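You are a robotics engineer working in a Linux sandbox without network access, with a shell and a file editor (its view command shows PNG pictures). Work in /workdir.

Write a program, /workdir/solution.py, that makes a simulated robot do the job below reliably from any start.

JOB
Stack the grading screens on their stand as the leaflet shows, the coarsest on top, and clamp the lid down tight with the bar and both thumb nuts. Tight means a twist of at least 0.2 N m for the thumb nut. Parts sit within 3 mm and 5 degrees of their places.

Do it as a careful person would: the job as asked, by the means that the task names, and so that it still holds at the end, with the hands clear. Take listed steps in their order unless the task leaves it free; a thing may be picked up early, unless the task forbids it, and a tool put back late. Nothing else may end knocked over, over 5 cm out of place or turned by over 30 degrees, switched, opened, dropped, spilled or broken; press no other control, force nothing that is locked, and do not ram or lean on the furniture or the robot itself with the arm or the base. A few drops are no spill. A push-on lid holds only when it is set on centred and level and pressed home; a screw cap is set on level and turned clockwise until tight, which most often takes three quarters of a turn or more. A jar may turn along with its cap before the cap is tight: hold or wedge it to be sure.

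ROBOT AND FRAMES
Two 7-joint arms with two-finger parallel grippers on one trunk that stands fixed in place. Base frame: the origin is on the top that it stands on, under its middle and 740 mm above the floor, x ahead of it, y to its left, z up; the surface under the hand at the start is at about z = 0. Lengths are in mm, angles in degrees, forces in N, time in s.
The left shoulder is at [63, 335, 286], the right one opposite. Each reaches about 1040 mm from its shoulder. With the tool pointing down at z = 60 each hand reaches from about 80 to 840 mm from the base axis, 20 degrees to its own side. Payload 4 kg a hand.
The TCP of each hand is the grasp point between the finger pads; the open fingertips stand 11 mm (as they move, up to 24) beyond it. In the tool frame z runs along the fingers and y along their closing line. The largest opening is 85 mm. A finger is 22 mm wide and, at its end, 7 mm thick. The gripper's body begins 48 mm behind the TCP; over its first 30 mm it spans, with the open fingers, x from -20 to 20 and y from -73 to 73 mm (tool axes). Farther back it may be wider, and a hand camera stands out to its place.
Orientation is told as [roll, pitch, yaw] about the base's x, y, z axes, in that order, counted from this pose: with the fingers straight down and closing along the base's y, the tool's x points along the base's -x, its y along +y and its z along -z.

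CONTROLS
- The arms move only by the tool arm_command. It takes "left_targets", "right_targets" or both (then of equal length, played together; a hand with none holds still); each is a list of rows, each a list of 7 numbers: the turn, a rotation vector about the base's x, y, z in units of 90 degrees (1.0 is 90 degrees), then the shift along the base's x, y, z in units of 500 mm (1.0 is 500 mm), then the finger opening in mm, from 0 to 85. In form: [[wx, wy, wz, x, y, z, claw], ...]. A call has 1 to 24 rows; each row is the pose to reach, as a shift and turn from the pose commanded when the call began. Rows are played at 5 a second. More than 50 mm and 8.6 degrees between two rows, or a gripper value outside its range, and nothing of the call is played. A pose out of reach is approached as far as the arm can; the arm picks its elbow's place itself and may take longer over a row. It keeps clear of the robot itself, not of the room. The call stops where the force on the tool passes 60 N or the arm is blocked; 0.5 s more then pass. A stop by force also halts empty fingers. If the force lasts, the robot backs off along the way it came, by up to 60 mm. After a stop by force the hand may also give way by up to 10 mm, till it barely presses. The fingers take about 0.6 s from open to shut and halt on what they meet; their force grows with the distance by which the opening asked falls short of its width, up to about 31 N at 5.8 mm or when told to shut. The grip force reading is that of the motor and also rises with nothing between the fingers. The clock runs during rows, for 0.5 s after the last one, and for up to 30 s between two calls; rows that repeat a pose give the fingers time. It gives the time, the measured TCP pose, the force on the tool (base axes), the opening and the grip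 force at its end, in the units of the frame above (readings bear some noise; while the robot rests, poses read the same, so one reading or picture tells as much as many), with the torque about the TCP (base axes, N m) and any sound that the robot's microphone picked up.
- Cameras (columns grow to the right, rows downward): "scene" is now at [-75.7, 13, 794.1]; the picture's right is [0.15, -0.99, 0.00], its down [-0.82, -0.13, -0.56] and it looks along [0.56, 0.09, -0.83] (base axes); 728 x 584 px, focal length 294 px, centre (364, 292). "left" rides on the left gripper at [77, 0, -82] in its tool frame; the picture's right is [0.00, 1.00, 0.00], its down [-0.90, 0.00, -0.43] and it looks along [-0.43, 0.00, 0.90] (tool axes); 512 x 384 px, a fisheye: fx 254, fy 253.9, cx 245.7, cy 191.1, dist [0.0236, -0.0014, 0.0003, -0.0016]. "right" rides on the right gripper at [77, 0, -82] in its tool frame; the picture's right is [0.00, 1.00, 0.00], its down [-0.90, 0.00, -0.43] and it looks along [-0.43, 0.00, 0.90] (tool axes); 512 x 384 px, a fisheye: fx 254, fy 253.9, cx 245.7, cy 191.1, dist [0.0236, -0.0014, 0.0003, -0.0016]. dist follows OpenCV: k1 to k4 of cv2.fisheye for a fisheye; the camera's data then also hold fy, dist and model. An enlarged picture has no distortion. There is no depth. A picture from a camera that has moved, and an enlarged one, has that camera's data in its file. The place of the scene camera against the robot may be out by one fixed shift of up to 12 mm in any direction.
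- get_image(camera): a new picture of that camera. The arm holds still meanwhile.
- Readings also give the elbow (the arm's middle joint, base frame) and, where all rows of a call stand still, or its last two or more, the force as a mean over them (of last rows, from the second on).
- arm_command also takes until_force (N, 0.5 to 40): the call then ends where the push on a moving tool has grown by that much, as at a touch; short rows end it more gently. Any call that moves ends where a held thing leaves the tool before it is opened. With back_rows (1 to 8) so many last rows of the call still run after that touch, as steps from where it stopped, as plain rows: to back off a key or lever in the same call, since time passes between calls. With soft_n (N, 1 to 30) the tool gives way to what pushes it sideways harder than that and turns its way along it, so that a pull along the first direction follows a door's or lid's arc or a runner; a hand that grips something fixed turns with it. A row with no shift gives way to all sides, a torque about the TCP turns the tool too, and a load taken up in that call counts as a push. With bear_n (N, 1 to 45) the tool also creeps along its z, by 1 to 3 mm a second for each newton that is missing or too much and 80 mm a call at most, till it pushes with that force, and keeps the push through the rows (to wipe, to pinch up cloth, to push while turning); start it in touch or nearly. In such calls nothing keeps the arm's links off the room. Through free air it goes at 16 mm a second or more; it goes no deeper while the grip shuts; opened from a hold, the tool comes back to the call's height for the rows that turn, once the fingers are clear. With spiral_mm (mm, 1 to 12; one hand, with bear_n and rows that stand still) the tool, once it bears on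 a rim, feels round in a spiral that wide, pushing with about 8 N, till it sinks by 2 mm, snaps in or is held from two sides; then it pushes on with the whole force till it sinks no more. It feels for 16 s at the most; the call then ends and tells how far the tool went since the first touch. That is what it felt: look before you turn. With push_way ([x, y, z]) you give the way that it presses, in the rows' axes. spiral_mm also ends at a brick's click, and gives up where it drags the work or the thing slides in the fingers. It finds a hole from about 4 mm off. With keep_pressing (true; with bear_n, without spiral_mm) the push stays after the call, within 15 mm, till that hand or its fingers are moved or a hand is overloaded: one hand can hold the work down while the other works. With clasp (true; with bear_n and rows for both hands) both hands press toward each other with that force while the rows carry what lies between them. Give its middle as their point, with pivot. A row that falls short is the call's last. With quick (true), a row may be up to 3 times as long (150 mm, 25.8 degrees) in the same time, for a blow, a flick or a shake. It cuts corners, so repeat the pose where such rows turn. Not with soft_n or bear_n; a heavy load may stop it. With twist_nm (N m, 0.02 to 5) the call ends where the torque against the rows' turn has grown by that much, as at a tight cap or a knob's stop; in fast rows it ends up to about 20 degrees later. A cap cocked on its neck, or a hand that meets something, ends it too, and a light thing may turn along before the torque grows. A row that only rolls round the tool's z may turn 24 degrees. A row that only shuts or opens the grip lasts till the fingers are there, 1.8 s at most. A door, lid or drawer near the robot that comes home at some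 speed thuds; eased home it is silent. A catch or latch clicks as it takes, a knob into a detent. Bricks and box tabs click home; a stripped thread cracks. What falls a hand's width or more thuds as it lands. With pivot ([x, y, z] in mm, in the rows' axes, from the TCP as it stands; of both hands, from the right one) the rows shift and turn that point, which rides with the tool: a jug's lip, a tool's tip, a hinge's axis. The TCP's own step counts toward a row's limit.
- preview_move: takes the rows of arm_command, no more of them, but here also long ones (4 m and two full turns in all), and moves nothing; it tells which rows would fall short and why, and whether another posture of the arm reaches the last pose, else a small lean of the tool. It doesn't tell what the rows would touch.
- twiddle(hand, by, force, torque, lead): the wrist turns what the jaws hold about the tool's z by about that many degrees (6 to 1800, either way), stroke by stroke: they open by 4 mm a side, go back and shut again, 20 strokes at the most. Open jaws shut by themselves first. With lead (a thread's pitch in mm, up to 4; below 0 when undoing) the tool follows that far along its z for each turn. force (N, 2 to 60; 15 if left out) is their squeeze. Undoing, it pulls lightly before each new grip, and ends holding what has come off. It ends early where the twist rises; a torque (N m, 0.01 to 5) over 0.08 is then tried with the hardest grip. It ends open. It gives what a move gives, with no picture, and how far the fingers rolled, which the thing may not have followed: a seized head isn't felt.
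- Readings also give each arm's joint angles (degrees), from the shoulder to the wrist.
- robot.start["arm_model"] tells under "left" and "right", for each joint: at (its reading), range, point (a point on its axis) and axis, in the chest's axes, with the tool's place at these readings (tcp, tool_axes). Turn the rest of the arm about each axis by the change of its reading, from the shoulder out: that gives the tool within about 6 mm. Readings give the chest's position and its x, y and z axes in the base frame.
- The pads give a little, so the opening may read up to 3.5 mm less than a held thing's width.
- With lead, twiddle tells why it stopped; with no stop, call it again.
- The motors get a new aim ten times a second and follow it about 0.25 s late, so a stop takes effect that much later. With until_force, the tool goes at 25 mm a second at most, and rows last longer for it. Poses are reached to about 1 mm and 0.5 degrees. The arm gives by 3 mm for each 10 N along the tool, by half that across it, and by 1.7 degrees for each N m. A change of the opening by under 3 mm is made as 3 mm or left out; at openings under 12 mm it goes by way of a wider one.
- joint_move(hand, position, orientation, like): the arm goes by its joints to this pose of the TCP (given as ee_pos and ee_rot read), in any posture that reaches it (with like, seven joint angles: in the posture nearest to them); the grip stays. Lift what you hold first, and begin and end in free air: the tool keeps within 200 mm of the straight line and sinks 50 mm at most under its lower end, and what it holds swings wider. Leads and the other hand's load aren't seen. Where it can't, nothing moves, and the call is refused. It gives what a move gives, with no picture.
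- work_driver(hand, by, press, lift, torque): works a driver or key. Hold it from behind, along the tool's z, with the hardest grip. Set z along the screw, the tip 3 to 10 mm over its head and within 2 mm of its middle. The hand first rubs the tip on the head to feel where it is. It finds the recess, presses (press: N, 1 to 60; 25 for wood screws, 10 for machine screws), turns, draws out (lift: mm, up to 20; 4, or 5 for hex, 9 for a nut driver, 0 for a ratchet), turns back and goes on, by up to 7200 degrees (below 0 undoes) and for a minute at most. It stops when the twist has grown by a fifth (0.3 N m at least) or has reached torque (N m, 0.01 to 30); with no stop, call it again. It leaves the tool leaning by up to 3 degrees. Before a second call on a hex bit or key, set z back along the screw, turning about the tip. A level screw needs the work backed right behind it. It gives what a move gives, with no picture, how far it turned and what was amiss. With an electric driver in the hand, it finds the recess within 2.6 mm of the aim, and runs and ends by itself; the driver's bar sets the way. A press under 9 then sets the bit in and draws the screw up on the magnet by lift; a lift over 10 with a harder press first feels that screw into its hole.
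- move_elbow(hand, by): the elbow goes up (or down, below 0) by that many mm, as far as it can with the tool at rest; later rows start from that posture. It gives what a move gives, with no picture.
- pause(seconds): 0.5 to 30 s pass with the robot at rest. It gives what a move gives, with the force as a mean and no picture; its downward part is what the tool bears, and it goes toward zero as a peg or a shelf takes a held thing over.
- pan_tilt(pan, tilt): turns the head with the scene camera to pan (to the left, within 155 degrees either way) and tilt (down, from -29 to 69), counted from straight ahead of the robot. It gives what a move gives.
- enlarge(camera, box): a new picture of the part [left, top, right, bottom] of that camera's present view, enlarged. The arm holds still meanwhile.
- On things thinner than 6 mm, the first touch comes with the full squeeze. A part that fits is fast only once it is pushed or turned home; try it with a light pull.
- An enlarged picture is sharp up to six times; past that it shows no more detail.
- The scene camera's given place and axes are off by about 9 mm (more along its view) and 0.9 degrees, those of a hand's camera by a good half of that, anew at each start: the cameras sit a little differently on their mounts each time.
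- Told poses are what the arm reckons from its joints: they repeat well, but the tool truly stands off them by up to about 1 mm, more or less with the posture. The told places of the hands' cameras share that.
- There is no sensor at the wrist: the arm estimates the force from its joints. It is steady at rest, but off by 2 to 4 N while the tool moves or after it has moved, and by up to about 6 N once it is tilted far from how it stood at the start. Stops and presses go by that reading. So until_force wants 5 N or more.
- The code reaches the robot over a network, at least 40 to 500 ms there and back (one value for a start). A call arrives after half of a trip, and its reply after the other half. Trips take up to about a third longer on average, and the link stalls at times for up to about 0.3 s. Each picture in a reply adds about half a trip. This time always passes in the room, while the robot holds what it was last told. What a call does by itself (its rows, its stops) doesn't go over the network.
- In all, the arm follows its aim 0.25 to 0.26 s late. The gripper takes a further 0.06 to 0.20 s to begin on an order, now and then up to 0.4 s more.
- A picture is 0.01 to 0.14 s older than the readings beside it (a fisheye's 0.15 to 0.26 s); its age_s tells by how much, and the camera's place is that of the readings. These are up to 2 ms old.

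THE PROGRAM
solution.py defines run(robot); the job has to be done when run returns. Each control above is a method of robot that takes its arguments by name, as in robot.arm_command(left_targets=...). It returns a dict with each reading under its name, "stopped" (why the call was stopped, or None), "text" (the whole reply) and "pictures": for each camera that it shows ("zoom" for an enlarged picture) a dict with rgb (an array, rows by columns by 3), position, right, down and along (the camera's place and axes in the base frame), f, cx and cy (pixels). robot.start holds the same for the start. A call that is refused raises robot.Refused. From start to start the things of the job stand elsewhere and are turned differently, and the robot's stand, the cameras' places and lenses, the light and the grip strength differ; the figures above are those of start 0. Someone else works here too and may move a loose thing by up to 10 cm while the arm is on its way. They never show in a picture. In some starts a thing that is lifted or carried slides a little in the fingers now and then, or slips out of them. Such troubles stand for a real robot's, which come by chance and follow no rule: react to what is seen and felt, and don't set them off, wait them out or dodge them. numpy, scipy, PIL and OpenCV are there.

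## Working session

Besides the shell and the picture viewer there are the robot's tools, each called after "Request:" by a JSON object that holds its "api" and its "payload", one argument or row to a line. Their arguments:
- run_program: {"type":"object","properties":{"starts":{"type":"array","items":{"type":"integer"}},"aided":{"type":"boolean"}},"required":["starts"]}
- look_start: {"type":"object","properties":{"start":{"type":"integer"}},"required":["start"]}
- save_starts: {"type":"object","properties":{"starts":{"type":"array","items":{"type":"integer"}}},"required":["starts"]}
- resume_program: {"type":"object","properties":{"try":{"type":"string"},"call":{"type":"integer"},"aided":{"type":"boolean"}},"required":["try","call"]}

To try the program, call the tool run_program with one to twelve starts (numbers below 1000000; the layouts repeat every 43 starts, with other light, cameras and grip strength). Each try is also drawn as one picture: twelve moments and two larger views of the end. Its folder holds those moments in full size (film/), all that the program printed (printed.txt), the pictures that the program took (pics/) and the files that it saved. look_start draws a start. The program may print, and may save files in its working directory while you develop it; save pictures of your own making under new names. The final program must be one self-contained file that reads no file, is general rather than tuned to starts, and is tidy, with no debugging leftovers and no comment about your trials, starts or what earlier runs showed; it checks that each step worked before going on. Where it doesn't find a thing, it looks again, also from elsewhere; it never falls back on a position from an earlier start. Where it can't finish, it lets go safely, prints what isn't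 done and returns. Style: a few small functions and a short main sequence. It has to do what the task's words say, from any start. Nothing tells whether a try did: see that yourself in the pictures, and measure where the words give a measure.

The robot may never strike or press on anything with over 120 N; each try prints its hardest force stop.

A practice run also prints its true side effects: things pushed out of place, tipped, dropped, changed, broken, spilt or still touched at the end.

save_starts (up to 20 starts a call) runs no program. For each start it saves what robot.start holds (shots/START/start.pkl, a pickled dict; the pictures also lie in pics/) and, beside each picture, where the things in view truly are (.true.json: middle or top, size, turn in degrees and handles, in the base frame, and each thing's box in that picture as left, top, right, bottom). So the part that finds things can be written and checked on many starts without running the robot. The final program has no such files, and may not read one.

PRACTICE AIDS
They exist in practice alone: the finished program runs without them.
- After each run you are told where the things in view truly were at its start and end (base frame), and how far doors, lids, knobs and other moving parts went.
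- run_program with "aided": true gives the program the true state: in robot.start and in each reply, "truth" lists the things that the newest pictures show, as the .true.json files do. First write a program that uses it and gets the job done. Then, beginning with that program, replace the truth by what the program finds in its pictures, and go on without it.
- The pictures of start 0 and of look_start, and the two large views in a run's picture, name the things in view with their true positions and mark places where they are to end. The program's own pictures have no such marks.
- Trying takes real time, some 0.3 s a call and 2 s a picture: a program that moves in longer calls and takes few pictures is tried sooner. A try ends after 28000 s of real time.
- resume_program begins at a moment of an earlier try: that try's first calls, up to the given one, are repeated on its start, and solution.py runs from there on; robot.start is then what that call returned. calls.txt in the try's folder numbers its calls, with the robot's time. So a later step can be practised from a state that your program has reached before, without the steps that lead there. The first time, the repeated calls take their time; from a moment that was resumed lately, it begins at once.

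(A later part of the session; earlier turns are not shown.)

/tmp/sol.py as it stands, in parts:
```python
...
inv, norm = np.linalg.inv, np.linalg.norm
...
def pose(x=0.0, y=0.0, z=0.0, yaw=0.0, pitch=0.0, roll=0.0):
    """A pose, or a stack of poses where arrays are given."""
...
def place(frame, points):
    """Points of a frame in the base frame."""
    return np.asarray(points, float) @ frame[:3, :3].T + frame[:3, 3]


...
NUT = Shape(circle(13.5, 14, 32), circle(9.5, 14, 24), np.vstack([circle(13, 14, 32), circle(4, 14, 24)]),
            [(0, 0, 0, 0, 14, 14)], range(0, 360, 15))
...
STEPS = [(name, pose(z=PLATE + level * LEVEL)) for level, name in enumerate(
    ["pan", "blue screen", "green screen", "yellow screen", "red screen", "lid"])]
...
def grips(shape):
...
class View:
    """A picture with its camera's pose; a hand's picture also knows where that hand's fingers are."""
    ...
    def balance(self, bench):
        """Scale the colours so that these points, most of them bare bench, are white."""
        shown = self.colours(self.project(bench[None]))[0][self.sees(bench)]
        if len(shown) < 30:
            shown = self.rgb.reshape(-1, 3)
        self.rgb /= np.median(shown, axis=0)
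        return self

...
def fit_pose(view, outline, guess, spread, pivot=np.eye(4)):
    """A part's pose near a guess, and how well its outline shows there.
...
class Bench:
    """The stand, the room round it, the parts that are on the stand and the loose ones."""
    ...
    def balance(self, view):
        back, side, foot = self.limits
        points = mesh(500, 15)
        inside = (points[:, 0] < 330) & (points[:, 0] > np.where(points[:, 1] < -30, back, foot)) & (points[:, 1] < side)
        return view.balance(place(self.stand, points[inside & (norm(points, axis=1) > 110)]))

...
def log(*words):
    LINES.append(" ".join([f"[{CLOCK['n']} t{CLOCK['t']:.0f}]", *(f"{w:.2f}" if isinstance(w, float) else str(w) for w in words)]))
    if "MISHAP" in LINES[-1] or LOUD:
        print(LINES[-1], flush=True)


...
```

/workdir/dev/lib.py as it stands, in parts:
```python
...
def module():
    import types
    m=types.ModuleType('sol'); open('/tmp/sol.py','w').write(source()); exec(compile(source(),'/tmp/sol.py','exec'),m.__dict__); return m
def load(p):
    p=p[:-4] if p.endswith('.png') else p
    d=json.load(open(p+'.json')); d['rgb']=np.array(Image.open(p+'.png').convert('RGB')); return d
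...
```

```bash
cd /workdir; cat src/f_bench.py src/g_motion.py
```

```text
# ---------------------------------------------------------------- what lies where

class Thing:
    """A loose part as last seen."""

    def __init__(self, name, where, score=0.0, shape=None):
        self.name, self.pose, self.score, self.shape = name, where, score, shape or PARTS[name].shape

    @property
    def on_bench(self):
        return self.pose[2, 3] < PLATE - 4

    @property
    def bulk(self):
        return blocks(self.pose, self.shape.bulk)


class Bench:
    """The stand, the room round it, the parts that are on the stand and the loose ones."""

    def __init__(self, views, shoulders):
        ahead = place(pose(380, -100), mesh(240, 12))
        self.views = [view.balance(ahead) for view in views]
        self.robot = [(-10, 0, 0, 15, 0, 48, 900)] + [(x, y, 0, 0, 0, 54, 345) for x, y, _ in shoulders]
        self.things, self.mounted, self.felt = [], [], []
        found = [Plan(view, pose(400, -130), 450, 3).candidates(PARTS["stand"], 1)[0] for view in views]
        score, self.stand = max(found, key=lambda hit: hit[0])
        if score < 0.5:
            raise Mishap("the stand is not in sight")
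        behind, before = np.array_split(self.warmth(330), 2, axis=1)
        if np.nanmean(before) > np.nanmean(behind):
            self.stand = self.stand @ pose(yaw=180)
        self.lost = self.stand  # where a thing was last missed
        for view in views:
            self.measure_room()
            self.note(view, self.stand, 600, 3)

    def refine(self, view):
        """Correct the stand's place from a view of it from above."""
        score, stand = Plan(view, self.stand, 170, 2).candidates(PARTS["stand"], 1)[0]
        if score > 0.5:
            self.stand = fit_pose(view, PLATE_EDGE, alike(stand, STAND, heading(self.stand))[0], (2, 2, 0, 3, 0, 0))[0]
        self.measure_room()

    def learn(self, views):
        """Take in the room and the loose things from further views."""
        self.views += views
        self.measure_room()
        for view in views:
            self.note(view, self.stand, 540, 3)
        self.things = list(filter(self.could_lie, self.things))
        log("room", [int(v) for v in self.limits], [(t.name, t.pose[:2, 3].round().tolist(), round(t.score, 2)) for t in self.things])

    def warmth(self, half):
        """How much warmer than the bench all is round the stand, in cells of 5 mm: walls and leaflet are."""
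        steps = np.arange(-half, half + 1, 5)
        points = place(self.stand, np.dstack([*np.meshgrid(steps, steps), np.zeros((len(steps),) * 2)]))
        total, count = 0, 0
        for view in self.views:
            rgb = view.colours(view.project(points)) + 0.02
            warmth = np.log(rgb[..., 0] / rgb[..., 2])
            plain = cv2.erode(np.uint8((np.abs(warmth) < 0.35) & (rgb[..., 1] > 0.3)), np.ones((3, 3)))
            weight = view.sees(points) * plain * (1 if view.hand is not None else 0.3)
            total, count = total + weight * np.clip(warmth, 0, 0.08), count + weight
        count = count * (distances(points, self.robot + self.loose()) > 14)
        return np.where(count > 0, total / np.maximum(count, 1e-6), np.nan)

    def measure_room(self):
        """Find the wall behind the stand, the wall beside it and the leaflet that leans in their corner."""
        warmth, steps = self.warmth(650), np.arange(-650, 651, 5)

        def border(rows, band, start, end):
            """Where, going from start to end, the bench gives way to something warmer."""
            profile = np.ma.median(np.ma.masked_invalid(rows[(steps >= band[0]) & (steps <= band[1])]), axis=0)
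            window = np.linspace(0.3, 1, 20)
            rise = np.convolve(profile.filled(0.04), np.r_[window, 0, -window[::-1]], "same") * np.sign(end - start)
            return steps[np.where((steps - start) * (steps - end) <= 0, rise, -1).argmax()]

        back, side = border(warmth, (-330, -60), -250, -550), border(warmth.T, (-130, 230), 300, 600)
        foot = border(warmth, (side - 380, side - 80), -100, back + 60)
        self.limits = back, side, foot
        leaflet = [(foot - setback - 300, side, 300, 455, 0, top) for setback, top in ((0, 95), (60, 185), (120, 275))]
        walls = [(back - 500, 0, 500, 2000, 0, 2000), (0, side + 500, 2000, 500, 0, 2000)]
        next_workplace = [(-600, -1100, 750, 500, 0, 275)]
        self.room = self.robot + blocks(self.stand, walls + leaflet + next_workplace)

    def stack(self, steps):
        return [block for name, seat in steps for block in blocks(self.stand @ seat, PARTS[name].shape.bulk)]

    def loose(self, but=None):
        return [block for thing in self.things if thing is not but for block in thing.bulk] + self.felt

    def fixed(self):
        return self.room + blocks(self.stand, STAND.bulk) + self.stack(self.mounted)

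    def balance(self, view):
        back, side, foot = self.limits
        points = mesh(500, 15)
        inside = (points[:, 0] < 330) & (points[:, 0] > np.where(points[:, 1] < -30, back, foot)) & (points[:, 1] < side)
        return view.balance(place(self.stand, points[inside & (norm(points, axis=1) > 110)]))

    def note(self, view, around, half, cell):
        """Take in the loose things that a view shows in a square; gives those that it showed."""
        posts = [(x, y, rounding + half_y + half / 25, top) for x, y, _, half_x, half_y, rounding, top
                 in blocks(self.stand, STAND.bulk[1:]) + self.stack(self.mounted) if half_x < 50]
        plan, shown = Plan(view, pose(*around[:2, 3]), half, cell, posts), []
        for name, part in PARTS.items():
            if name not in [step[0] for step in STEPS[len(self.mounted):]]:
                continue
            shapes = [part.shape] + ([TOPPLED[name]] if name in TOPPLED and half < 400 else [])
            hits = [Thing(name, where, score, shape) for shape in shapes
                    for score, where in plan.candidates(part._replace(shape=shape), 4) if score > 0.55]
            hits = sorted(filter(self.could_lie, hits), key=lambda hit: -hit.score)
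            shown += [self.remember(view, hit, posts) for hit in hits[:3 if name == "nut" else 1]]
        return shown

    def could_lie(self, new):
        """Whether a part can be there at all: on the stand's part of the bench and in no surer thing."""
        order = list(PARTS)
        surer = [block for thing in self.things if order.index(thing.name) < order.index(new.name) and thing.on_bench
                 for block in thing.bulk]
        x, y, _ = place(inv(self.stand), new.pose[:3, 3])
        others = self.fixed() + surer if new.name in ("lid", "pan", "nut") else self.robot
        return x < 420 and np.hypot(x, y) < 580 and distances(new.pose[:3, 3], others) > 0.5 * new.shape.bulk[0][4]

    def remember(self, view, new, posts):
        for old in self.things:
            if old.name == new.name and (new.name != "nut" or apart(old.pose, new.pose) < 45):
                nearby = apart(old.pose, new.pose) < 45
                in_sight = view.sees(place(old.pose, old.shape.outline[:, :3]), posts).mean() > 0.9
                if (view.hand is not None or not nearby) and (new.score > old.score - 0.1 or in_sight):
                    old.pose, old.score, old.shape = new.pose, new.score, new.shape
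                return old
        self.things.append(new)
        return new

    def forget(self, thing):
        self.things.remove(thing)
        self.lost = thing.pose

    def next_of(self, name):
        """The surest loose thing of that name, or None."""
        return max([thing for thing in self.things if thing.name == name], default=None,
                   key=lambda thing: thing.score - apart(thing.pose, self.stand) / 2000)


# ---------------------------------------------------------------- choosing grips

HOVER, CRUISE, PLAY = 80, 300, 20  # rise over a grip, height for travelling, opening beyond a part's width

# take and put: the hand's poses at the part and where it is to go; seated: that is its seat on the stand
Move = namedtuple("Move", "worth arm grip take put seated", defaults=(None, False))


def ease(arm, hand, opening, obstacles, rise):
    """How well an arm can work at a pose and rise from it: up to 0, or None where it can't."""
    gap = clearance(hand_balls(hand, opening), obstacles)
    joints = [arm.solve(frame) if gap > 3 else None for frame in (hand, raised(hand, rise))]
    if any(angles is None for angles in joints):
        return None
    gap = min(gap, *(clearance(arm.link_balls(arm.forward(angles)[1]), obstacles) - 10 for angles in joints))
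    margin = min(arm.margin(angles) for angles in joints)
    across = max(-hand[1, 3] * np.sign(arm.shoulder[1]), 0)
    return None if gap < 3 else 1.5 * min(gap - 15, 0) + 0.8 * min(margin - 10, 0) - across / 100


def best_hand(arm, frames, hold, obstacles, rise, cost=0.0):
    """The best of the hand's poses for a grip on a part at any of these poses, as (worth, pose), or None."""
    best = None
    for order, frame in enumerate(frames):
        worth = ease(arm, frame @ hold.frame, hold.width + PLAY, obstacles, rise)
        if worth is not None and (best is None or worth - cost * order > best[0] + 1):
            best = worth - cost * order, frame @ hold.frame
        if best and best[0] >= -cost * order - 1:
            break
    return best


def alike(frame, shape, yaw):
    """The poses in which a part looks the same, those nearest to a heading first."""
    return sorted(frame @ pose(yaw=shape.turns), key=lambda option: abs((heading(option) - yaw + 180) % 360 - 180))


def takes(arms, thing, obstacles, exact=False):
    """The ways to take a thing, the best first."""
    moves = [Move(best[0] - hold.cost - 5 * (arm.stand is None), arm, hold, best[1])
             for arm in arms for hold in grips(thing.shape) if not exact or (hold.exact and arm.stand is not None)
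             for best in [best_hand(arm, alike(thing.pose, thing.shape, heading(arm.aim)), hold, obstacles, HOVER)] if best]
    return sorted(moves, key=lambda move: -move.worth)


def plan_mount(bench, arms, thing, seat, obstacles):
    """The best way to take a part and set it on its seat, or None."""
    at_seat, best = bench.room + blocks(bench.stand, STAND.bulk[1:]), None
    for move in takes(arms, thing, obstacles, exact=True):
        if best and best.worth >= move.worth:
            break
        seats = alike(move.arm.stand @ seat, thing.shape, heading(bench.stand))
        put = best_hand(move.arm, seats, move.grip, at_seat, STUD_TOP + 35 - seat[2, 3], 0.2)
        if put and (best is None or move.worth + put[0] > best.worth):
            best = move._replace(worth=move.worth + put[0], put=put[1], seated=True)
    return best


def plan_shift(bench, arms, thing, seat):
    """The best way to shift a part to a free spot from which it can be set on its seat, or None."""
    now = bench.fixed() + bench.loose(thing)
    later, size = now + bench.stack(STEPS), sum(thing.shape.bulk[0][3:5])
    spots = [pose(*place(bench.stand, (x, y, 0))[:2]) for x, y, _ in mesh(360, 40)
             if 150 < np.hypot(x, y) < 400 and x < 270 and y > -290]
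    spots = [spot for spot in spots if distances(spot[:3, 3], later) > size + 30]
    spots.sort(key=lambda spot: apart(spot, thing.pose) + apart(spot, bench.stand))
    for move in takes(arms, thing, now)[:8]:
        for where in (spot @ pose(yaw=yaw) for spot in spots for yaw in range(0, 360, 30)):
            if clearance(part_balls(where, thing.shape), later) < 30:
                continue
            put = best_hand(move.arm, [where], move.grip, now, HOVER)
            onward = put and put[0] > -6 and plan_mount(bench, arms, Thing(thing.name, where), seat, later)
            if onward and onward.worth > -12:
                return move._replace(put=put[1])
    return None


def plan_move(bench, arms, thing, seat, shift):
    """How to handle a thing next: to its seat where that goes well and no shift is asked for."""
    obstacles = bench.loose(thing) + (bench.fixed() if thing.on_bench else bench.room + blocks(bench.stand, STAND.bulk))
    if thing.shape is not PARTS[thing.name].shape:
        move = next(iter(takes(arms, thing, obstacles)), None)
    else:
        move = None if shift else plan_mount(bench, arms, thing, seat, obstacles)
        if move is None or (move.worth < -18 and thing.on_bench):
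            other = plan_shift(bench, arms, thing, seat)
            move = other if other and (move is None or other.worth > move.worth + 8) else move
    if move is None:
        bench.forget(thing)
        bench.felt = []
        raise Mishap(f"no hand can take the {thing.name}")
    return move


def in_the_way(bench, arms):
    """A part to shift first, with its seat: it lies where the next one goes, or the stack would hem it in."""
    def worth(thing, steps):
        return max([move.worth for move in takes(arms, thing, bench.fixed() + bench.stack(steps))], default=-99)

    name, seat = STEPS[len(bench.mounted)]
    hold, where = grips(PARTS[name].shape)[0], bench.stand @ seat
    needed = np.vstack([hand_balls(where @ hold.frame, hold.width + PLAY), part_balls(where, PARTS[name].shape)])
    for thing in bench.things:
        turn = [step[0] for step in STEPS].index(thing.name)
        if thing.name != name and turn > len(bench.mounted) and apart(thing.pose, bench.stand) < 200:
            if clearance(needed, thing.bulk) < 8 or worth(thing, STEPS[:turn]) < min(-14, worth(thing, []) - 5):
                return thing, STEPS[turn][1]
    return None


# ---------------------------------------------------------------- finding ways

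def sweep(arm, joints):
    """The arm's balls all along a way through these joint angles."""
    return [arm.balls(angles) for start, end in zip(joints, joints[1:])
            for angles in np.linspace(start, end, int(np.max(np.abs(end - start) / [2, 2, 3, 3, 4, 4, 8])) + 2)]


def tucked(swivel, roll):
    """Joint angles with the hand high up and near the shoulder."""
    return np.array([swivel, -3, 0, 95, 0, 88, roll], float)


def lifted(arm, joints, share=1.0):
    """Joint angles with the hand above its place, at that share of the way to the height for travelling."""
    hand = arm.forward(joints)[0]
    inward, above = (arm.shoulder - hand[:3, 3]) * [1, 1, 0], raised(hand, share * max(CRUISE - hand[2, 3], 0))
    options = (arm.solve(pose(*part * inward) @ above) for part in (0, 0.1, 0.2, -0.2))
    return next((angles for angles in options if angles is not None), tucked(joints[0], joints[6]))


def plan_way(bench, arm, goal, others=None):
    """Joint angles to pass on the way to a goal, keeping well clear of everything, and the least gap."""
    start = arm.joints
    up, over = lifted(arm, start), lifted(arm, goal)
    x, y, _ = bench.stand[:3, 3] - arm.shoulder
    middle = arm.model["axis"][0, 2] * np.degrees(np.arctan2(y, x))
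    obstacles, options = bench.fixed() + bench.loose() + [(0, 0, 0, 0, 0, 5000, 0)], []
    for vias in ([], [up], [over], [up, over], [lifted(arm, start, 0.5), up, over, lifted(arm, goal, 0.5)],
                 [up, tucked(start[0], start[6]), tucked(goal[0], goal[6]), over],
                 [up, tucked(middle, start[6]), tucked(middle, goal[6]), over]):
        swept = sweep(arm, [start, *vias, goal])
        gaps = np.array([min(clearance(balls, obstacles), np.inf if others is None else gap_between(balls, others))
                         for balls in swept])
        cost = (np.maximum(35 - gaps, 0) ** 2).sum() + 1e5 * (gaps < min(gaps[0], 4) - 1).sum() + 5 * len(gaps) + 60 * len(vias)
        options.append((cost, gaps.min() - min(gaps[0] - 8, 0), vias))
        if gaps.min() > 35:
            break
    _, gap, vias = min(options, key=lambda option: option[0])
    return [start, *vias, goal], gap


def follow(arm, way, goal):
    """Go along a way by the joints, in pieces that stay near their straight lines."""
    for start, end in zip(way, way[1:]):
        if np.abs(end - start).max() < 2 and end is not way[-1]:
            continue
        first, middle, last = (arm.forward(angles)[0] for angles in (start, (start + end) / 2, end))
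        if norm((middle - (first + last) / 2)[:3, 3]) > 120 or middle[2, 3] < min(first[2, 3], last[2, 3]) - 35:
            follow(arm, [start, (start + end) / 2], middle)
        arm.swing(goal if end is way[-1] else last, end)


def make_room(bench, idle, busy, swept):
    """Fold the idle arm away, or raise it, where it is near what the busy one sweeps."""
    if gap_between(idle.balls(idle.joints), swept) > 70:
        return

    def worth(joints):
        return min(gap_between(idle.balls(joints), swept), 150) - 0.3 * np.abs(joints - idle.joints).max()

    rests = [tucked(swivel, roll) - [0, 0, 0, 50 * high, 0, 30 * high, 0]
             for swivel in range(-120, 121, 10) for roll in (idle.joints[6], 0) for high in (0, 1)]
    for rest in sorted((rest for rest in rests if clearance(idle.balls(rest), bench.fixed()) > 35), key=worth, reverse=True):
        way, gap = plan_way(bench, idle, rest, busy.balls(busy.joints))
        if gap > 0 and gap_between(idle.balls(rest), swept) > 20:
            return follow(idle, way, idle.forward(rest)[0])
    raise Mishap("the other arm can't make room")
```

```bash
cd /workdir; cat src/h_job.py src/z_debug.py
```

```text
# ---------------------------------------------------------------- the job

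TIGHT, FIRM = 0.22, 0.32  # N m: the twist that a nut must bear, and what it gets where the grip allows
ENTRY = {"bar": 26, "nut": 12}  # how far above its seat a part first meets the stand; 6 for the others
LOOK = 60  # how far the hand rises to look at what it has set down
THREAD = 8  # how far above its seat a nut meets its thread
ELBOW_SWING = 300  # room that the elbow takes while the hand turns a nut


class Job:
    def __init__(self, robot):
        self.robot = robot
        self.arms = [Arm(robot, "left"), Arm(robot, "right")]
        self.bench = self.survey()
        self.brought = None  # the move that took the present step's part to the stand, while it may be there

    def survey(self):
        """Make out the bench from the first pictures; where they don't show the stand, turn the head."""
        reply, shoulders = self.robot.start, [arm.shoulder for arm in self.arms]
        hands = [arm.view(reply) for arm in self.arms]
        for pan in (0, -35, 35, -70, 70):
            try:
                return Bench([View(reply["pictures"]["scene"]), *hands], shoulders)
            except Mishap:
                self.robot.pan_tilt(pan=pan, tilt=50)
                reply, hands = self.robot.get_image(camera="scene"), [arm.look() for arm in self.arms]
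        raise Mishap("the stand is not in sight")

    def travel(self, arm, goal, drop=0.0, room=0.0):
        """Bring a hand to a pose through free air, with room to go down by drop and for the elbow to swing."""
        joints = arm.solve(goal)
        if joints is None:
            raise Mishap("out of reach")
        way, gap = plan_way(self.bench, arm, joints)
        if gap < 0:
            raise Mishap("there is no clear way")
        elbow = [*(arm.shoulder + place(goal, (0, 0, 310))) / 2, room]
        swept = np.vstack([*sweep(arm, way), hand_balls(raised(goal, -drop), 85), elbow])
        make_room(self.bench, self.arms[arm is self.arms[0]], arm, swept)
        follow(arm, way, goal)

    def look(self, arm):
        return self.bench.balance(arm.look())

    def calibrate(self, arm):
        """Look at the stand from several sides, to learn its exact place and how the hand's camera sits."""
        bench, views = self.bench, []
        for spot in (pose(71, 0, 320), pose(0, 0, 245, 90), pose(0, 0, 245, -90), pose(100, 0, 190, 0, 20),
                     pose(55, 0, 90), pose(75, 0, 110, 0, -12)):
            if ease(arm, bench.stand @ spot, 40, bench.fixed() + bench.loose(), 0) is None:
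                continue
            arm.jaws(40)
            self.travel(arm, bench.stand @ spot)
            views.append(self.look(arm))
            if len(views) == 1:
                bench.refine(views[0])
        if len(views) >= 3:
            mount, stand, support = fit_mount(views, arm.mount, bench.stand)
            log("calibrated", arm.side, len(views), show(inv(arm.mount) @ mount), show(stand), support)
            if support > 0.7:
                arm.mount, arm.stand, bench.stand = mount, stand, pose(*stand[:2, 3], 0, heading(stand))
                bench.learn(views[2::-1])

    def find(self, name):
        """A loose thing of that name; where none is known, look for it from the head and then with the hands."""
        bench = self.bench
        if bench.next_of(name) is None:
            view = View(self.robot.get_image(camera="scene")["pictures"]["scene"])
            bench.note(bench.balance(view), bench.stand, 600, 3)
        spots = [pose(*place(bench.stand, (x, y, 330))) for x in (-170, 30, 230) for y in (-380, -130, 130, 330)]
        for spot in sorted(spots, key=lambda spot: apart(spot, bench.lost)):
            if bench.next_of(name):
                break
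            options = [(best[0] - apart(arm.aim, best[1]) / 200, arm, best[1]) for arm in self.arms for best in [best_hand(
                arm, alike(spot, NUT, heading(arm.aim)), Grip(pose(60), 40, False, 0), bench.fixed(), 0)] if best]
            if options:
                _, arm, hand = max(options, key=lambda option: option[0])
                self.travel(arm, hand)
                bench.note(self.look(arm), spot, 330, 2.5)
        if bench.next_of(name) is None:
            raise Mishap(f"no {name} is to be seen")
        return bench.next_of(name)

    def inspect(self, arm, thing):
        """Measure a thing from just above; it is forgotten where it isn't there."""
        view = self.look(arm)
        there = not thing.on_bench or thing in self.bench.note(view, thing.pose, 220, 2)
        turn = 3 * (len(thing.shape.turns) < 3)
        where, support = fit_pose(view, thing.shape.outline, thing.pose, (2, 2, 0, turn, 0, 0))
        if there and (support < 0.75 or not thing.on_bench):
            tilted, better = fit_pose(view, thing.shape.outline, where, (3, 3, 4, turn, 4, 4))
            if better > support + 0.1 * thing.on_bench and tilted[2, 3] > -1.5:
                where, support = tilted, better
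        log("inspect", thing.name, there, show(where), thing.score, support, thing.shape is BAR_ON_EDGE)
        if not there or support < 0.45:
            self.bench.forget(thing)
            raise Mishap(f"the {thing.name} isn't where it was")
        thing.pose = where

    def approach(self, thing, seat, shift):
        """Bring a hand over a thing, until a look from there bears the plan out; gives that plan."""
        move = plan_move(self.bench, self.arms, thing, seat, shift)
        for _ in range(4):
            arm = move.arm
            log("take", thing.name, arm.side, move.seated, round(move.worth, 1), show(move.take), move.put is not None and show(move.put))
            arm.jaws(move.grip.width + PLAY)
            self.travel(arm, raised(move.take, HOVER), HOVER)
            self.inspect(arm, thing)
            move = plan_move(self.bench, self.arms, thing, seat, shift)
            above = raised(move.take, HOVER)
            if move.arm is arm and apart(above, arm.aim) < 20 and norm(turn_between(above, arm.aim)) < 16:
                arm.claw = move.grip.width + PLAY
                arm.slide(above)
                return move
        raise Mishap(f"the {thing.name} could not be made out")

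    def straddle(self, move):
        """Lower the open fingers round a thing."""
        arm = move.arm
        if arm.slide(move.take, 5, until_force=10) and (arm.hand - move.take)[2, 3] > 3:
            side = move.grip.width / 2 + PLAY / 2 + 3
            tips = place(arm.hand, [(0, y, -finger_reach(arm.claw)) for y in (-side, side)])
            self.bench.felt += [(x, y, 0, 0, 0, 3, z) for x, y, z in tips]
            raise Mishap("the fingers met something")

    def tip_over(self, thing, move):
        """Push a part that stands on its edge over, to the freer side."""
        arm, obstacles = move.arm, self.bench.fixed() + self.bench.loose(thing)
        push = max((move.take @ pose(y=y) for y in (-34, 34)), key=lambda hand: clearance(hand_balls(hand, arm.claw), obstacles))
        arm.slide(push, 4, until_force=10)
        thing.pose, thing.shape = pose(*0.6 * (push - move.take)[:3, 3]) @ thing.pose, PARTS[thing.name].shape
        arm.slide(raised(move.take, HOVER))

    def lift(self, thing, move):
        """Grip a thing and lift it."""
        arm = move.arm
        arm.jaws(0)
        width = float(arm.read("gripper_width"))
        log("gripped", width, show(inv(move.take) @ arm.hand))
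        if abs(width - move.grip.width) > 3.2:
            raise Mishap(f"the fingers missed the {thing.name}")
        arm.load = Load(thing, inv(move.grip.frame), width)
        self.bench.forget(thing)
        arm.rise(HOVER, 12)

    def set_down(self, arm, put):
        """Set the held thing down on the bench."""
        thing, held, width = arm.load
        self.travel(arm, raised(put, HOVER), HOVER)
        arm.slide(raised(put, 12), 10, until_force=10)
        arm.slide(raised(put, -1), 2, until_force=7)
        arm.jaws(width + PLAY)
        self.bench.things.append(Thing(thing.name, put @ held))
        arm.rise(HOVER)

    def measure_hold(self, arm):
        """The held part's pose in the hand, as the camera shows it."""
        thing, held, _ = arm.load
        view, shape = self.look(arm), thing.shape
        turn = 0.3 * (len(shape.turns) < 3)
        pivot = pose(*place(inv(held), (0, 0, -14)))
        where, support = fit_pose(view, shape.outline, arm.hand @ held, (3, 0.5, 3, turn, 2 * (shape is not NUT), 0.3), pivot)
        log("hold", show(inv(held) @ inv(arm.hand) @ where), support)
        if support > 0.55:
            arm.load = arm.load._replace(held=inv(arm.hand) @ where)
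        return arm.load.held

    def lower(self, arm, seat, entry, rest):
        """Lower the held part until it rests that far above its seat; where it catches, aim anew and feel for the way in."""
        for attempt in range(5):
            held = self.measure_hold(arm)
            arm.slide(raised(seat, entry + 4) @ inv(held), 8)
            goal = raised(seat, rest) @ inv(held)
            arm.slide(raised(goal, -2), 1.5, until_force=7)
            log("down", show(inv(seat) @ arm.hand @ held), round((arm.hand - goal)[2, 3], 1), arm.read("force"))
            if attempt and (arm.hand - goal)[2, 3] > 2.8:
                arm.stay(None, bear_n=8, spiral_mm=1 + attempt)
                log("spiral", show(inv(seat) @ arm.hand @ held), round((arm.hand - goal)[2, 3], 1), arm.reading["text"].splitlines()[-1])
            if (arm.hand - goal)[2, 3] <= 2.8:
                return
            arm.rise(10)
            self.travel(arm, raised(seat, entry + 8) @ inv(held))
        raise Mishap(f"the {arm.load.thing.name} doesn't go on")

    def set_on(self, name, move):
        """Set the held part on its seat and let go; a nut gets its first turns."""
        arm, seat = move.arm, move.put @ inv(move.grip.frame)
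        entry, over = ENTRY.get(name, 6), STUD_TOP + 30 - seat[2, 3]
        self.travel(arm, raised(move.put, over), over, ELBOW_SWING * (name == "nut"))
        self.brought = move
        arm.slide(raised(seat, over) @ inv(self.measure_hold(arm)))
        if arm.slide(raised(seat, entry + 8) @ inv(arm.load.held), 8, until_force=10):
            raise Mishap(f"the {name} met something on its way down")
        self.lower(arm, seat, entry, THREAD * (name == "nut"))
        if name == "nut":
            arm.twist(900, TIGHT)
        else:
            arm.jaws(move.grip.width + PLAY)
        arm.rise(LOOK)

    def check(self, name, move):
        """Look at a part on the stand; gives its height over its seat. Where it sits wrong, it counts as loose again."""
        arm, seat, shape = move.arm, move.put @ inv(move.grip.frame), PARTS[name].shape
        self.travel(arm, raised(move.put, LOOK), LOOK, ELBOW_SWING * (name == "nut"))
        view, play = self.look(arm), THREAD * (name == "nut")
        spread = (0.1, 0.1, 4, 0, 0, 0) if play else (2, 2, 3, 2 * (len(shape.turns) < 3), 2, 2)
        where, support = fit_pose(view, shape.outline, raised(seat, play / 2), spread)
        there, height = support > 0.5 and shows_colour(view, PARTS[name], where), (where - seat)[2, 3]
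        log("check", name, there, show(inv(seat) @ where), support)
        if there and apart(where, seat) < 2.5 and -3.5 < height < play + 2 and norm(turn_between(where, seat)) < 3.5:
            return height
        self.brought = None
        if there:
            self.bench.things.append(Thing(name, where))
        raise Mishap(f"the {name} doesn't sit on the stand")

    def tighten(self, move):
        """Turn a nut down, with the hand centred anew for each run, until it has borne the twist and is seen low."""
        arm, borne = move.arm, False
        for _ in range(7):
            height = self.check("nut", move)
            done = borne and height < 1.5
            arm.slide(raised(move.put, np.clip(height, 0.5, THREAD)), 6, until_force=10)
            borne = arm.twist(90, FIRM) if done else arm.twist(900, TIGHT)
            arm.rise(LOOK)
            if done:
                return
        print("Not done: a nut is on its stud but doesn't get tight.")

    def recover(self, mishap):
        """After a mishap: put back what is held, note where what slipped may lie, and lift the hands."""
        for arm in self.arms:
            if arm.load and not isinstance(mishap, Slip):
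                try:
                    arm.rise(HOVER if arm.aim[2, 3] < HOVER + 40 else 30)
                    self.set_down(arm, arm.load.thing.pose @ inv(arm.load.held))
                    self.brought = None
                except Mishap as further:
                    mishap = further
            if arm.load and not self.brought:
                where = arm.hand @ arm.load.held
                self.bench.things.append(Thing(arm.load.thing.name, pose(*where[:2, 3], 0, heading(where))))
            arm.jaws(arm.claw or (arm.load.width if arm.load else arm.read("gripper_width")) + PLAY)
            if arm.aim[2, 3] < 100:
                arm.rise(110 - arm.aim[2, 3])

    def handle(self, thing, seat, shift=False):
        """Do the next thing that brings a part nearer to its seat."""
        move = self.approach(thing, seat, shift)
        self.straddle(move)
        if move.put is None:
            return self.tip_over(thing, move)
        self.lift(thing, move)
        return self.set_on(thing.name, move) if move.seated else self.set_down(move.arm, move.put)

    def mount(self, name, seat):
        """Do one step of the leaflet, trying again after a mishap."""
        for _ in range(16):
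            try:
                if not self.brought:
                    first = in_the_way(self.bench, self.arms)
                    self.handle(*first, shift=True) if first else self.handle(self.find(name), seat)
                if self.brought:
                    self.tighten(self.brought) if name == "nut" else self.check(name, self.brought)
                    self.bench.mounted.append((name, seat))
                    self.bench.felt, self.brought = [], None
                    return
            except Mishap as mishap:
                log(f"MISHAP {name}: {mishap}")
                self.recover(mishap)
        raise Mishap(f"the {name} is not in place")


def run(robot):
    job = None
    try:
        job = Job(robot)
        for arm in job.arms:
            job.calibrate(arm)
        for name, seat in STEPS:
            job.mount(name, seat)
    except Mishap as mishap:
        left = [name for name, _ in STEPS[len(job.bench.mounted) if job else 0:]]
        print(f"Not done: {', '.join(left)}, because {mishap}.")
    for arm in job.arms if job else []:
        arm.rise(max(CRUISE - arm.aim[2, 3], 0))


np.set_printoptions(suppress=True, precision=2, linewidth=200)
CLOCK = {"t": 0, "n": 0}


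def show(frame):
    r = Rotation.from_matrix(frame[:3, :3]).as_euler("xyz", degrees=True)[::-1]
    return "(" + " ".join(f"{v:.1f}" for v in frame[:3, 3]) + " | " + " ".join(f"{v:.1f}" for v in r) + ")"


def log(*words):
    LINES.append(" ".join([f"[{CLOCK['n']} t{CLOCK['t']:.0f}]", *(f"{w:.2f}" if isinstance(w, float) else str(w) for w in words)]))
    if "MISHAP" in LINES[-1] or LOUD:
        print(LINES[-1], flush=True)


LINES, STATES, LOUD = [], {}, False


class Spy:
    def __init__(self, robot):
        self.robot, self.start, self.Refused, self.record = robot, robot.start, robot.Refused, []

    def __getattr__(self, name):
        def call(**kw):
            reply = getattr(self.robot, name)(**kw)
            CLOCK["n"] += 1
            CLOCK["t"] = reply.get("time", CLOCK["t"])
            self.record.append((CLOCK["n"], name, {k: v for k, v in kw.items() if not k.endswith("targets")},
                                {k: v for k, v in reply.items() if k != "pictures"}))
            if reply.get("stopped") and "as much as was asked" not in reply["stopped"] and name != "twiddle":
                log("  STOP", name, reply["stopped"])
            if reply.get("heard"):
                log("  HEARD", reply["heard"])
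            return reply
        return call


real_run, real_mount = run, Job.mount


def snap_mount(job, name, seat):
    b = job.bench
    STATES[len(b.mounted)] = dict(call=CLOCK["n"], arms=[dict(mount=a.mount, stand=a.stand, aim=a.aim, claw=a.claw) for a in job.arms],
                                  bench=dict(robot=b.robot, stand=b.stand, limits=b.limits, room=b.room, lost=b.lost),
                                  things=[(t.name, t.pose, t.score) for t in b.things])
    log("STEP", len(b.mounted), name)
    real_mount(job, name, seat)


Job.mount = snap_mount


def run(robot):
    import pickle, traceback
    spy = Spy(robot)
    try:
        real_run(spy)
    except Exception:
        print(traceback.format_exc()[-1500:])
    finally:
        open("log.txt", "w").write("\n".join(LINES) + "\n")
        pickle.dump({**robot.start}, open("start.pkl", "wb"))
        pickle.dump(spy.record, open("record.pkl", "wb"))
        pickle.dump(STATES, open("states.pkl", "wb"))
```

```bash
cd /workdir; ls; ls runs 2>/dev/null | tail -30; cat dev/lib.py; cat dev/ed.py
```

```text
dev
mont.py
pics
runs
shots
solution.py
src
start0
002_start0
003_start0
004_start0
005_start0
006_start0
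007_start0
008_start0
009_start0
010_start0
011_start0
012_start0
013_start0
014_start1
014_start17
014_start2
015_start1
016_start1
017_start2
018_start10
018_start11
018_start12
018_start13
018_start14
018_start3
018_start4
018_start5
018_start6
018_start7
018_start8
018_start9
import glob, json, pickle, os, sys
import numpy as np
from PIL import Image
np.set_printoptions(suppress=True,precision=2,linewidth=200)
def source(): return ''.join(open(f).read() for f in sorted(glob.glob('/workdir/src/*.py')))
def module():
    import types
    m=types.ModuleType('sol'); open('/tmp/sol.py','w').write(source()); exec(compile(source(),'/tmp/sol.py','exec'),m.__dict__); return m
def load(p):
    p=p[:-4] if p.endswith('.png') else p
    d=json.load(open(p+'.json')); d['rgb']=np.array(Image.open(p+'.png').convert('RGB')); return d
NAMES={'catch pan':'pan','blue grading screen':'blue screen','green grading screen':'green screen','yellow grading screen':'yellow screen','red grading screen':'red screen','screen lid':'lid','clamp bar':'bar','thumb nut':'nut','grading leaflet':'leaflet'}
def truth(s):
    T={}
    for c in ('scene','left','right'):
        for t in json.load(open(f'/workdir/shots/{s}/pics/000_{c}.true.json'))['things']: T[t['name'],tuple(t['centre'])]=t
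    return conv(T.values())
def conv(ts):
    out=[]
    for t in ts:
        if t['name'] not in NAMES: continue
        n=NAMES[t['name']]; x,y,_=t['centre']; a=t['yaw']
        if n=='pan' or 'screen' in n:
            a-=90; x-=17.5*np.cos(np.radians(a)); y-=17.5*np.sin(np.radians(a))
        out.append((n,x,y,a))
    return out
def start(s): return pickle.load(open(f'/workdir/shots/{s}/start.pkl','rb'))
def handview(m,p,mount=np.eye(4),opening=85):
    d=load(p); v=m.View(d,mount)
    # hand from told camera
    c=np.eye(4); a=np.arctan2(0.4294,0.9031)
    c[:3,:3]=np.array([[0,1,0],[np.cos(a),0,np.sin(a)],[np.sin(a),0,-np.cos(a)]]).T; c[:3,3]=(-78.3,0,81.7)
    v.hand=v.told@np.linalg.inv(c); v.opening=opening; return v
def draw(v,edges,scale=2,box=None):
    import cv2
    im=cv2.resize(v.picture['rgb'],None,fx=scale,fy=scale,interpolation=cv2.INTER_CUBIC)
    for e in edges:
        for (x,y),s in zip(v.project(e[:,:3]),v.sees(e[:,:3])):
            if abs(x)<2000 and abs(y)<2000: cv2.circle(im,(int(((x+.5)*scale-.5)*8),int(((y+.5)*scale-.5)*8)),9,(0,255,0) if s else (255,0,255),-1,cv2.LINE_AA,3)
    if box is not None: im=im[box[1]*scale:box[3]*scale,box[0]*scale:box[2]*scale]
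    return im
def sheet(ims,cols,out='/tmp/m.png'):
    h=max(i.shape[0] for i in ims); w=max(i.shape[1] for i in ims); M=np.zeros((h*((len(ims)+cols-1)//cols),w*cols,3),np.uint8)
    for k,i in enumerate(ims): M[k//cols*h:k//cols*h+i.shape[0],k%cols*w:k%cols*w+i.shape[1]]=i
    Image.fromarray(M).save(out)
def sub(f,a,b):
    s=open('/workdir/src/'+f).read(); assert a in s,(f,a); open('/workdir/src/'+f,'w').write(s.replace(a,b))
def between(f,a,b,new):
    s=open('/workdir/src/'+f).read(); i=s.index(a); j=s.index(b,i) if b else len(s); open('/workdir/src/'+f,'w').write(s[:i]+new+s[j:])
```

```bash
cd /workdir; head -22 runs/018_start4/log.txt | cut -c1-260; echo; head -22 runs/018_start8/log.txt | cut -c1-260; python - <<'E'
import pickle
for s in (4,8):
    R=pickle.load(open(f'/workdir/runs/018_start{s}/record.pkl','rb'))
    last=None
    for n,name,kw,r in R[:90]:
        for t in r.get('truth',[]) or []:
            if t['name']=='catch pan':
                c=(tuple(round(v) for v in t['centre']),round(t['yaw']))
                if c!=last: print(s,n,name,c); last=c
E
```

```text
[19 t60] calibrated left 6 (-2.3 0.4 -5.9 | -0.1 -0.0 -0.1) (346.0 -9.8 0.0 | -180.0 -0.0 0.0) 0.96
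[19 t60] room [-395, 470, -195] [('blue screen', [448.0, 188.0], 0.86), ('green screen', [217.0, -379.0], 0.91), ('yellow screen', [466.0, 32.0], 0.89), ('red screen', [163.0, -139.0], 0.95), ('bar', [637.0, 119.0], 0.9), ('lid', [214.0, 107.0], 0.96), ('pan',
[40 t114] calibrated right 6 (0.5 2.2 -12.9 | 0.3 -0.2 -0.4) (345.1 -10.1 0.4 | -180.0 0.0 0.1) 0.94
[40 t114] room [-395, 470, -195] [('blue screen', [447.0, 188.0], 0.89), ('green screen', [216.0, -379.0], 0.92), ('yellow screen', [465.0, 35.0], 0.88), ('red screen', [165.0, -139.0], 0.92), ('bar', [636.0, 116.0], 0.9), ('lid', [213.0, 104.0], 0.95), ('pan'
[40 t114] STEP 0 pan
[40 t114] take pan right True -0.20 (352.2 -218.1 27.5 | 176.0 0.0 0.0) (274.0 -10.0 43.8 | -180.0 0.0 0.1)
[45 t130] inspect pan True (425.0 -227.6 0.0 | 170.7 -0.0 0.0) 0.88 0.85 False
[48 t138] gripped 4.80 (0.0 0.2 2.1 | -0.0 -0.1 -0.0)
[48 t138] MISHAP pan: the fingers missed the pan
[50 t142] take pan right True 0.00 (354.9 -216.2 27.5 | 170.7 -0.0 0.0) (274.0 -10.0 43.8 | -180.0 0.0 0.1)
[54 t148] inspect pan True (362.0 -166.3 0.0 | 54.9 -0.0 0.0) 0.90 0.76 False
[54 t148] take pan right False -8.00 (402.9 -195.0 38.0 | 54.9 -0.0 0.0) (345.2 -260.1 38.0 | -0.0 0.0 0.0)
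[58 t160] inspect pan True (362.5 -166.5 0.0 | 162.7 -0.0 -0.0) 0.91 0.75 False
[58 t160] take pan left True -8.50 (294.7 -145.4 27.5 | 162.7 -0.0 -0.0) (275.0 -9.8 43.5 | -180.0 -0.0 0.0)
[64 t174] inspect pan True (362.8 -166.9 0.0 | 165.1 -0.0 -0.0) 0.90 0.95 False
[67 t182] gripped 19.90 (-0.0 0.5 0.1 | -0.1 0.1 -0.1)
[72 t190] hold (-0.1 -0.3 0.2 | 0.2 0.4 -0.1) 0.88
[76 t202] hold (0.0 0.1 0.1 | -0.0 0.3 -0.0) 0.90
[78 t206] down (-0.4 -0.2 0.1 | 0.1 0.4 -0.1) -0.40 [-0.8  0.3  2.9]
[83 t211] check pan True (-0.5 0.1 0.4 | 0.5 0.2 -0.5) 0.96
[83 t211] STEP 1 blue screen
[83 t211] take blue screen left True -0.10 (478.2 251.7 27.5 | 64.0 0.0 0.0) (275.0 -9.8 69.5 | -180.0 -0.0 0.0)

[20 t55] calibrated left 5 (-1.6 -5.5 -1.9 | -0.4 -0.3 0.4) (296.5 39.7 0.2 | -179.8 0.0 0.0) 0.95
[20 t55] room [-400, 475, -210] [('blue screen', [176.0, 181.0], 0.95), ('green screen', [224.0, -287.0], 0.92), ('yellow screen', [503.0, 211.0], 0.89), ('red screen', [143.0, -80.0], 0.94), ('bar', [509.0, 64.0], 0.91), ('lid', [197.0, 382.0], 0.88), ('pan',
[39 t105] calibrated right 5 (-3.2 -1.5 -4.4 | -0.3 0.1 0.1) (295.7 40.9 -0.3 | -179.7 0.1 -0.0) 0.95
[39 t105] room [-400, 475, -210] [('blue screen', [176.0, 182.0], 0.96), ('green screen', [224.0, -283.0], 0.87), ('yellow screen', [500.0, 212.0], 0.86), ('red screen', [143.0, -79.0], 0.95), ('bar', [509.0, 65.0], 0.9), ('lid', [197.0, 383.0], 0.9), ('pan', 
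[39 t105] STEP 0 pan
[39 t105] take pan right True -0.40 (359.2 -191.0 27.5 | 176.0 0.0 0.0) (224.7 40.4 43.1 | -179.7 0.1 -0.0)
[44 t121] inspect pan True (425.4 -194.4 -0.0 | -179.8 -0.0 0.0) 0.91 0.92 False
[47 t129] gripped 0.00 (-0.2 0.1 -0.5 | -0.2 -0.2 -0.0)
[47 t129] MISHAP pan: the fingers missed the pan
[49 t132] take pan right True -0.40 (354.4 -194.6 27.5 | -179.8 -0.0 0.0) (224.7 40.4 43.1 | -179.7 0.1 -0.0)
[53 t137] inspect pan True (396.8 -105.7 -0.0 | 178.8 -0.0 0.0) 0.94 0.85 False
[53 t137] take pan right True -4.40 (327.2 -104.2 29.0 | 178.8 -10.0 0.0) (226.0 40.4 44.6 | -179.7 -9.9 -0.0)
[56 t141] inspect pan True (397.3 -105.7 -0.0 | 179.8 -0.0 0.0) 0.85 0.83 False
[59 t148] gripped 20.00 (0.2 -0.1 -0.3 | -0.3 -0.1 0.1)
[64 t156] hold (-0.0 -0.2 0.6 | 0.0 0.7 -0.3) 0.81
[68 t166] hold (-0.1 0.1 0.1 | -0.0 -0.1 -0.1) 0.84
[70 t170] down (-0.3 -0.7 0.5 | 0.0 0.3 -0.2) 0.10 [ 0.9 -1.2  2. ]
[75 t174] check pan True (-0.4 -0.7 0.4 | 0.6 -0.0 0.1) 0.90
[75 t174] STEP 1 blue screen
[75 t174] take blue screen right True -1.50 (180.6 111.0 27.5 | -86.0 0.0 0.0) (224.6 40.4 69.1 | -179.7 0.1 -0.0)
[79 t184] inspect blue screen True (173.9 182.9 -0.0 | -85.0 -0.0 0.0) 0.91 0.96 False
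[82 t192] gripped 20.00 (0.4 0.1 0.0 | 0.0 -0.1 -0.0)
4 1 arm_command ((409, -225, 16), -100)
4 47 arm_command ((338, -181, 16), -99)
4 48 arm_command ((345, -163, 16), -104)
4 49 arm_command ((346, -163, 16), -105)
4 68 arm_command ((347, -162, 96), -105)
4 69 joint_move ((346, -162, 288), -105)
4 70 joint_move ((329, -9, 242), -90)
4 71 pause ((329, -10, 242), -90)
4 74 arm_command ((329, -10, 45), -90)
4 75 pause ((329, -10, 46), -90)
4 77 arm_command ((329, -10, 42), -90)
4 78 arm_command ((329, -10, 32), -90)
8 1 arm_command ((408, -195, 16), -90)
8 46 arm_command ((380, -107, 16), -90)
8 59 arm_command ((380, -107, 16), -91)
8 60 arm_command ((380, -107, 96), -90)
8 61 joint_move ((380, -107, 287), -90)
8 62 joint_move ((279, 40, 242), -90)
8 63 pause ((279, 40, 243), -90)
8 65 arm_command ((279, 41, 242), -90)
8 66 arm_command ((279, 40, 46), -90)
8 69 arm_command ((279, 40, 41), -90)
8 70 arm_command ((279, 41, 32), -90)
```

```bash
cd /workdir; cat > dev/rec.py <<'E'
from lib import *
import re
def views(m,run):
    """call no -> (side, View, reply-before, truth) for each hand picture of a run"""
    d=f'/workdir/runs/{run}'
    R=pickle.load(open(d+'/record.pkl','rb')); S=pickle.load(open(d+'/states.pkl','rb'))
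    pics=[p for p in sorted(glob.glob(d+'/pics/*.png')) if not os.path.basename(p).startswith('000')]
    mounts=dict(zip(('left','right'),[a['mount'] for a in S[0]['arms']]))
    out={}; k=0; last=None
    for n,name,kw,r in R:
        if name=='get_image':
            side=kw['camera']
            if side!='scene':
                hand=m.pose(*last[side+'_ee_pos'],*last[side+'_ee_rot'][::-1])
                out[n]=dict(side=side,path=pics[k],hand=hand,mount=mounts[side],opening=last[side+'_gripper_width'],truth=r.get('truth') or last.get('truth'))
            k+=1
        else: last=r
    return R,S,out
def getview(m,S,e):
    v=m.View(load(e['path']),e['hand'],e['mount'],e['opening'])
    b=m.Bench.__new__(m.Bench); b.__dict__.update(S[0]['bench'])
    return b.balance(v)
def loglines(run):
    for l in open(f'/workdir/runs/{run}/log.txt'):
        g=re.match(r'\[(\d+) t\d+\] (.*)',l)
        if g: yield int(g[1]),g[2]
E
cat > /tmp/a.py <<'E'
import sys; sys.path.insert(0,'/workdir/dev')
from rec import *
m=module()
rows=[]
for s in range(3,15):
    run=f'018_start{s}'; R,S,V=views(m,run); L=list(loglines(run)); Rn={n:r for n,_,_,r in R}
    step=0
    for i,(n,l) in enumerate(L):
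        if l.startswith('STEP'): step=int(l.split()[1])
        if step>=7 and l.startswith('hold') and L[i+1][1].startswith('down'):
            e=V[n]; v=getview(m,S,e); held=m.inv(m.grips(m.NUT)[0].frame)
            stand=S[0]['arms'][e['side']=='right']['stand']; seat=stand@m.STEPS[step][1]
            # true stud: from the bar's true pose is not exact; use final nut truth
            fin=[t for r in [x[3] for x in R if x[3].get('truth')][-3:] for t in r['truth'] if t['name']=='thumb nut' and t['centre'][2]>180]
            nut=[t for t in e['truth'] if t['name']=='thumb nut' and np.hypot(*(np.array(t['centre'][:2])-seat[:2,3]))<10]
            f=[t for t in fin if np.hypot(*(np.array(t['centre'][:2])-seat[:2,3]))<10]
            if not nut: print(s,n,'no truth'); continue
            c=np.array(nut[0]['centre'],float)-[0,0,7]
            true_in=m.place(m.inv(e['hand']@held),c)
            studerr=(m.inv(e['hand'])[:3,:3]@(np.r_[np.array(f[0]['centre'][:2])-seat[:2,3],0]))[:2] if f else np.array([np.nan]*2)
            res=[]
            for sp in ((3,.5,3,0,0,.3),(3,.5,.05,0,0,0),(.05,.5,3,0,0,0)):
                w,sup=m.fit_pose(v,m.NUT.outline,e['hand']@held,sp); res.append((m.inv(e['hand']@held)@w)[:3,3])
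            print(s,n,e['side'][0],'true',true_in.round(1),'stud',studerr.round(1),'free',res[0].round(1),'x',res[1].round(1),'z',res[2].round(1),L[i+1][1].split(')')[1][:6])
E
python /tmp/a.py
```

```text
3 229 r true [-1.   0.1 -0.3] stud [ 0.1 -0. ] free [-0.7 -0.   0.4] x [-0.3 -0.   0. ] z [-0.  -0.  -0.3]  0.60 
3 275 r true [-0.1 -0.3  0. ] stud [-0.3 -0.2] free [-0.4 -0.1  0.7] x [ 0.3 -0.1  0. ] z [-0.  -0.1  0.3]  0.20 
4 279 r true [-0.9  0.7  0.6] stud [-1.1  0.2] free [ 0.6 -0.4 -0.4] x [ 0.4 -0.5 -0. ] z [ 0.  -0.5  0.4]  -1.10
4 324 r true [-0.2  0.1 -4.1] stud [nan nan] free [ 3.  -0.4 -5.6] x [-1.8 -0.7 -0. ] z [ 0.  -0.5 -2.2]  1.80 
5 238 r true [-0.6 -0.4  0.6] stud [-0.5 -0.2] free [-0.5  0.1  1.2] x [0.6 0.2 0. ] z [-0.   0.1  0.6]  0.40 
5 283 l true [-0.6  0.1  0.1] stud [0.  0.3] free [-0.3 -0.1  0.3] x [-0.1 -0.1  0. ] z [-0.  -0.1 -0.1]  0.10 
6 244 r true [0.2 0.2 0.4] stud [-0.  0.] free [0.2 0.  0.4] x [0.5 0.  0. ] z [0.  0.  0.6]  0.10 
6 292 r true [ 0.1  0.1 -2. ] stud [0.3 0. ] free [ 0.1  0.  -1.6] x [-1.1  0.  -0. ] z [ 0.   0.  -1.4]  0.30 
7 215 r true [ 0.2 -0.   0. ] stud [ 0.6 -0.2] free [ 1.1  0.1 -1.6] x [-0.2  0.1 -0. ] z [ 0.   0.1 -0.2]  -1.30
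7 272 r true [1.4 0.4 0.3] stud [-0.3 -0.4] free [ 2.   0.1 -2.3] x [ 0.2  0.1 -0. ] z [0.  0.1 0.1]  0.90 
8 276 l true [ 0.4 -0.2  0.1] stud [ 0.2 -0.2] free [-0.6  0.1  1. ] x [0.3 0.1 0. ] z [-0.   0.1  0.4]  0.80 
8 320 r true [0.1 0.9 0.6] stud [-0.   0.8] free [0.2 0.  0.6] x [0.7 0.1 0. ] z [0.  0.  0.8]  0.40 
9 240 l true [ 1.  -0.6  0.2] stud [ 0.4 -0.7] free [ 0.1 -0.  -0.5] x [-0.3 -0.  -0. ] z [ 0.  -0.  -0.4]  0.30 
9 284 r true [-0.   0.5 -0.3] stud [-0.6  0.1] free [-0.4 -0.6  1. ] x [ 0.5 -0.6  0. ] z [-0.  -0.6  0.6]  0.90 
10 230 r true [-0.1  0.   0.6] stud [ 0.2 -0.1] free [ 0.   0.1 -0.2] x [-0.2  0.1 -0. ] z [ 0.   0.1 -0.2]  0.30 
10 298 r true [-0.5  0.1  0.3] stud [ 0.1 -0.1] free [-0.2  0.1  0.5] x [0.2 0.  0. ] z [-0.   0.1  0.3]  0.80 
11 248 l true [-0.4  0.2 -0.3] stud [0.  0.3] free [ 0.5 -0.1 -0.3] x [ 0.3 -0.1 -0. ] z [ 0.  -0.1  0.3]  -1.10
11 292 r true [-1.6  0.5  0.8] stud [-0.5  0.2] free [-0.9  0.2  0.7] x [-0.3  0.2  0. ] z [-0.   0.2 -0.3]  0.10 
12 236 r true [ 0.8 -0.2  0.4] stud [ 0.3 -0.3] free [ 0.8  0.4 -1. ] x [ 0.1  0.4 -0. ] z [0.  0.4 0.1]  -0.30
12 280 r true [ 1.5  0.3 -2.1] stud [nan nan] free [ 3.5  0.3 -5.2] x [-0.5 -0.  -0. ] z [ 0.   0.1 -0.8]  1.20 
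13 248 l true [0.4 0.4 0.2] stud [0.  0.3] free [-0.  -0.1  0.4] x [ 0.3 -0.2  0. ] z [-0.  -0.1  0.4]  0.20 
13 291 r true [ 0.9 -0.1  0.1] stud [0.9 0.2] free [ 0.2 -0.1 -1.6] x [-1.1 -0.  -0. ] z [ 0.  -0.1 -1.3]  0.80 
14 256 l true [0.7 0.1 0. ] stud [-0.   0.3] free [0.5 0.  1.1] x [1.3 0.  0. ] z [0.  0.  1.6]  0.00 
14 313 l true [-0.2  0.7  0.6] stud [0.3 0.3] free [-0.4  0.   1.6] x [0.8 0.  0. ] z [-0.   0.   1.1]  0.20 
```

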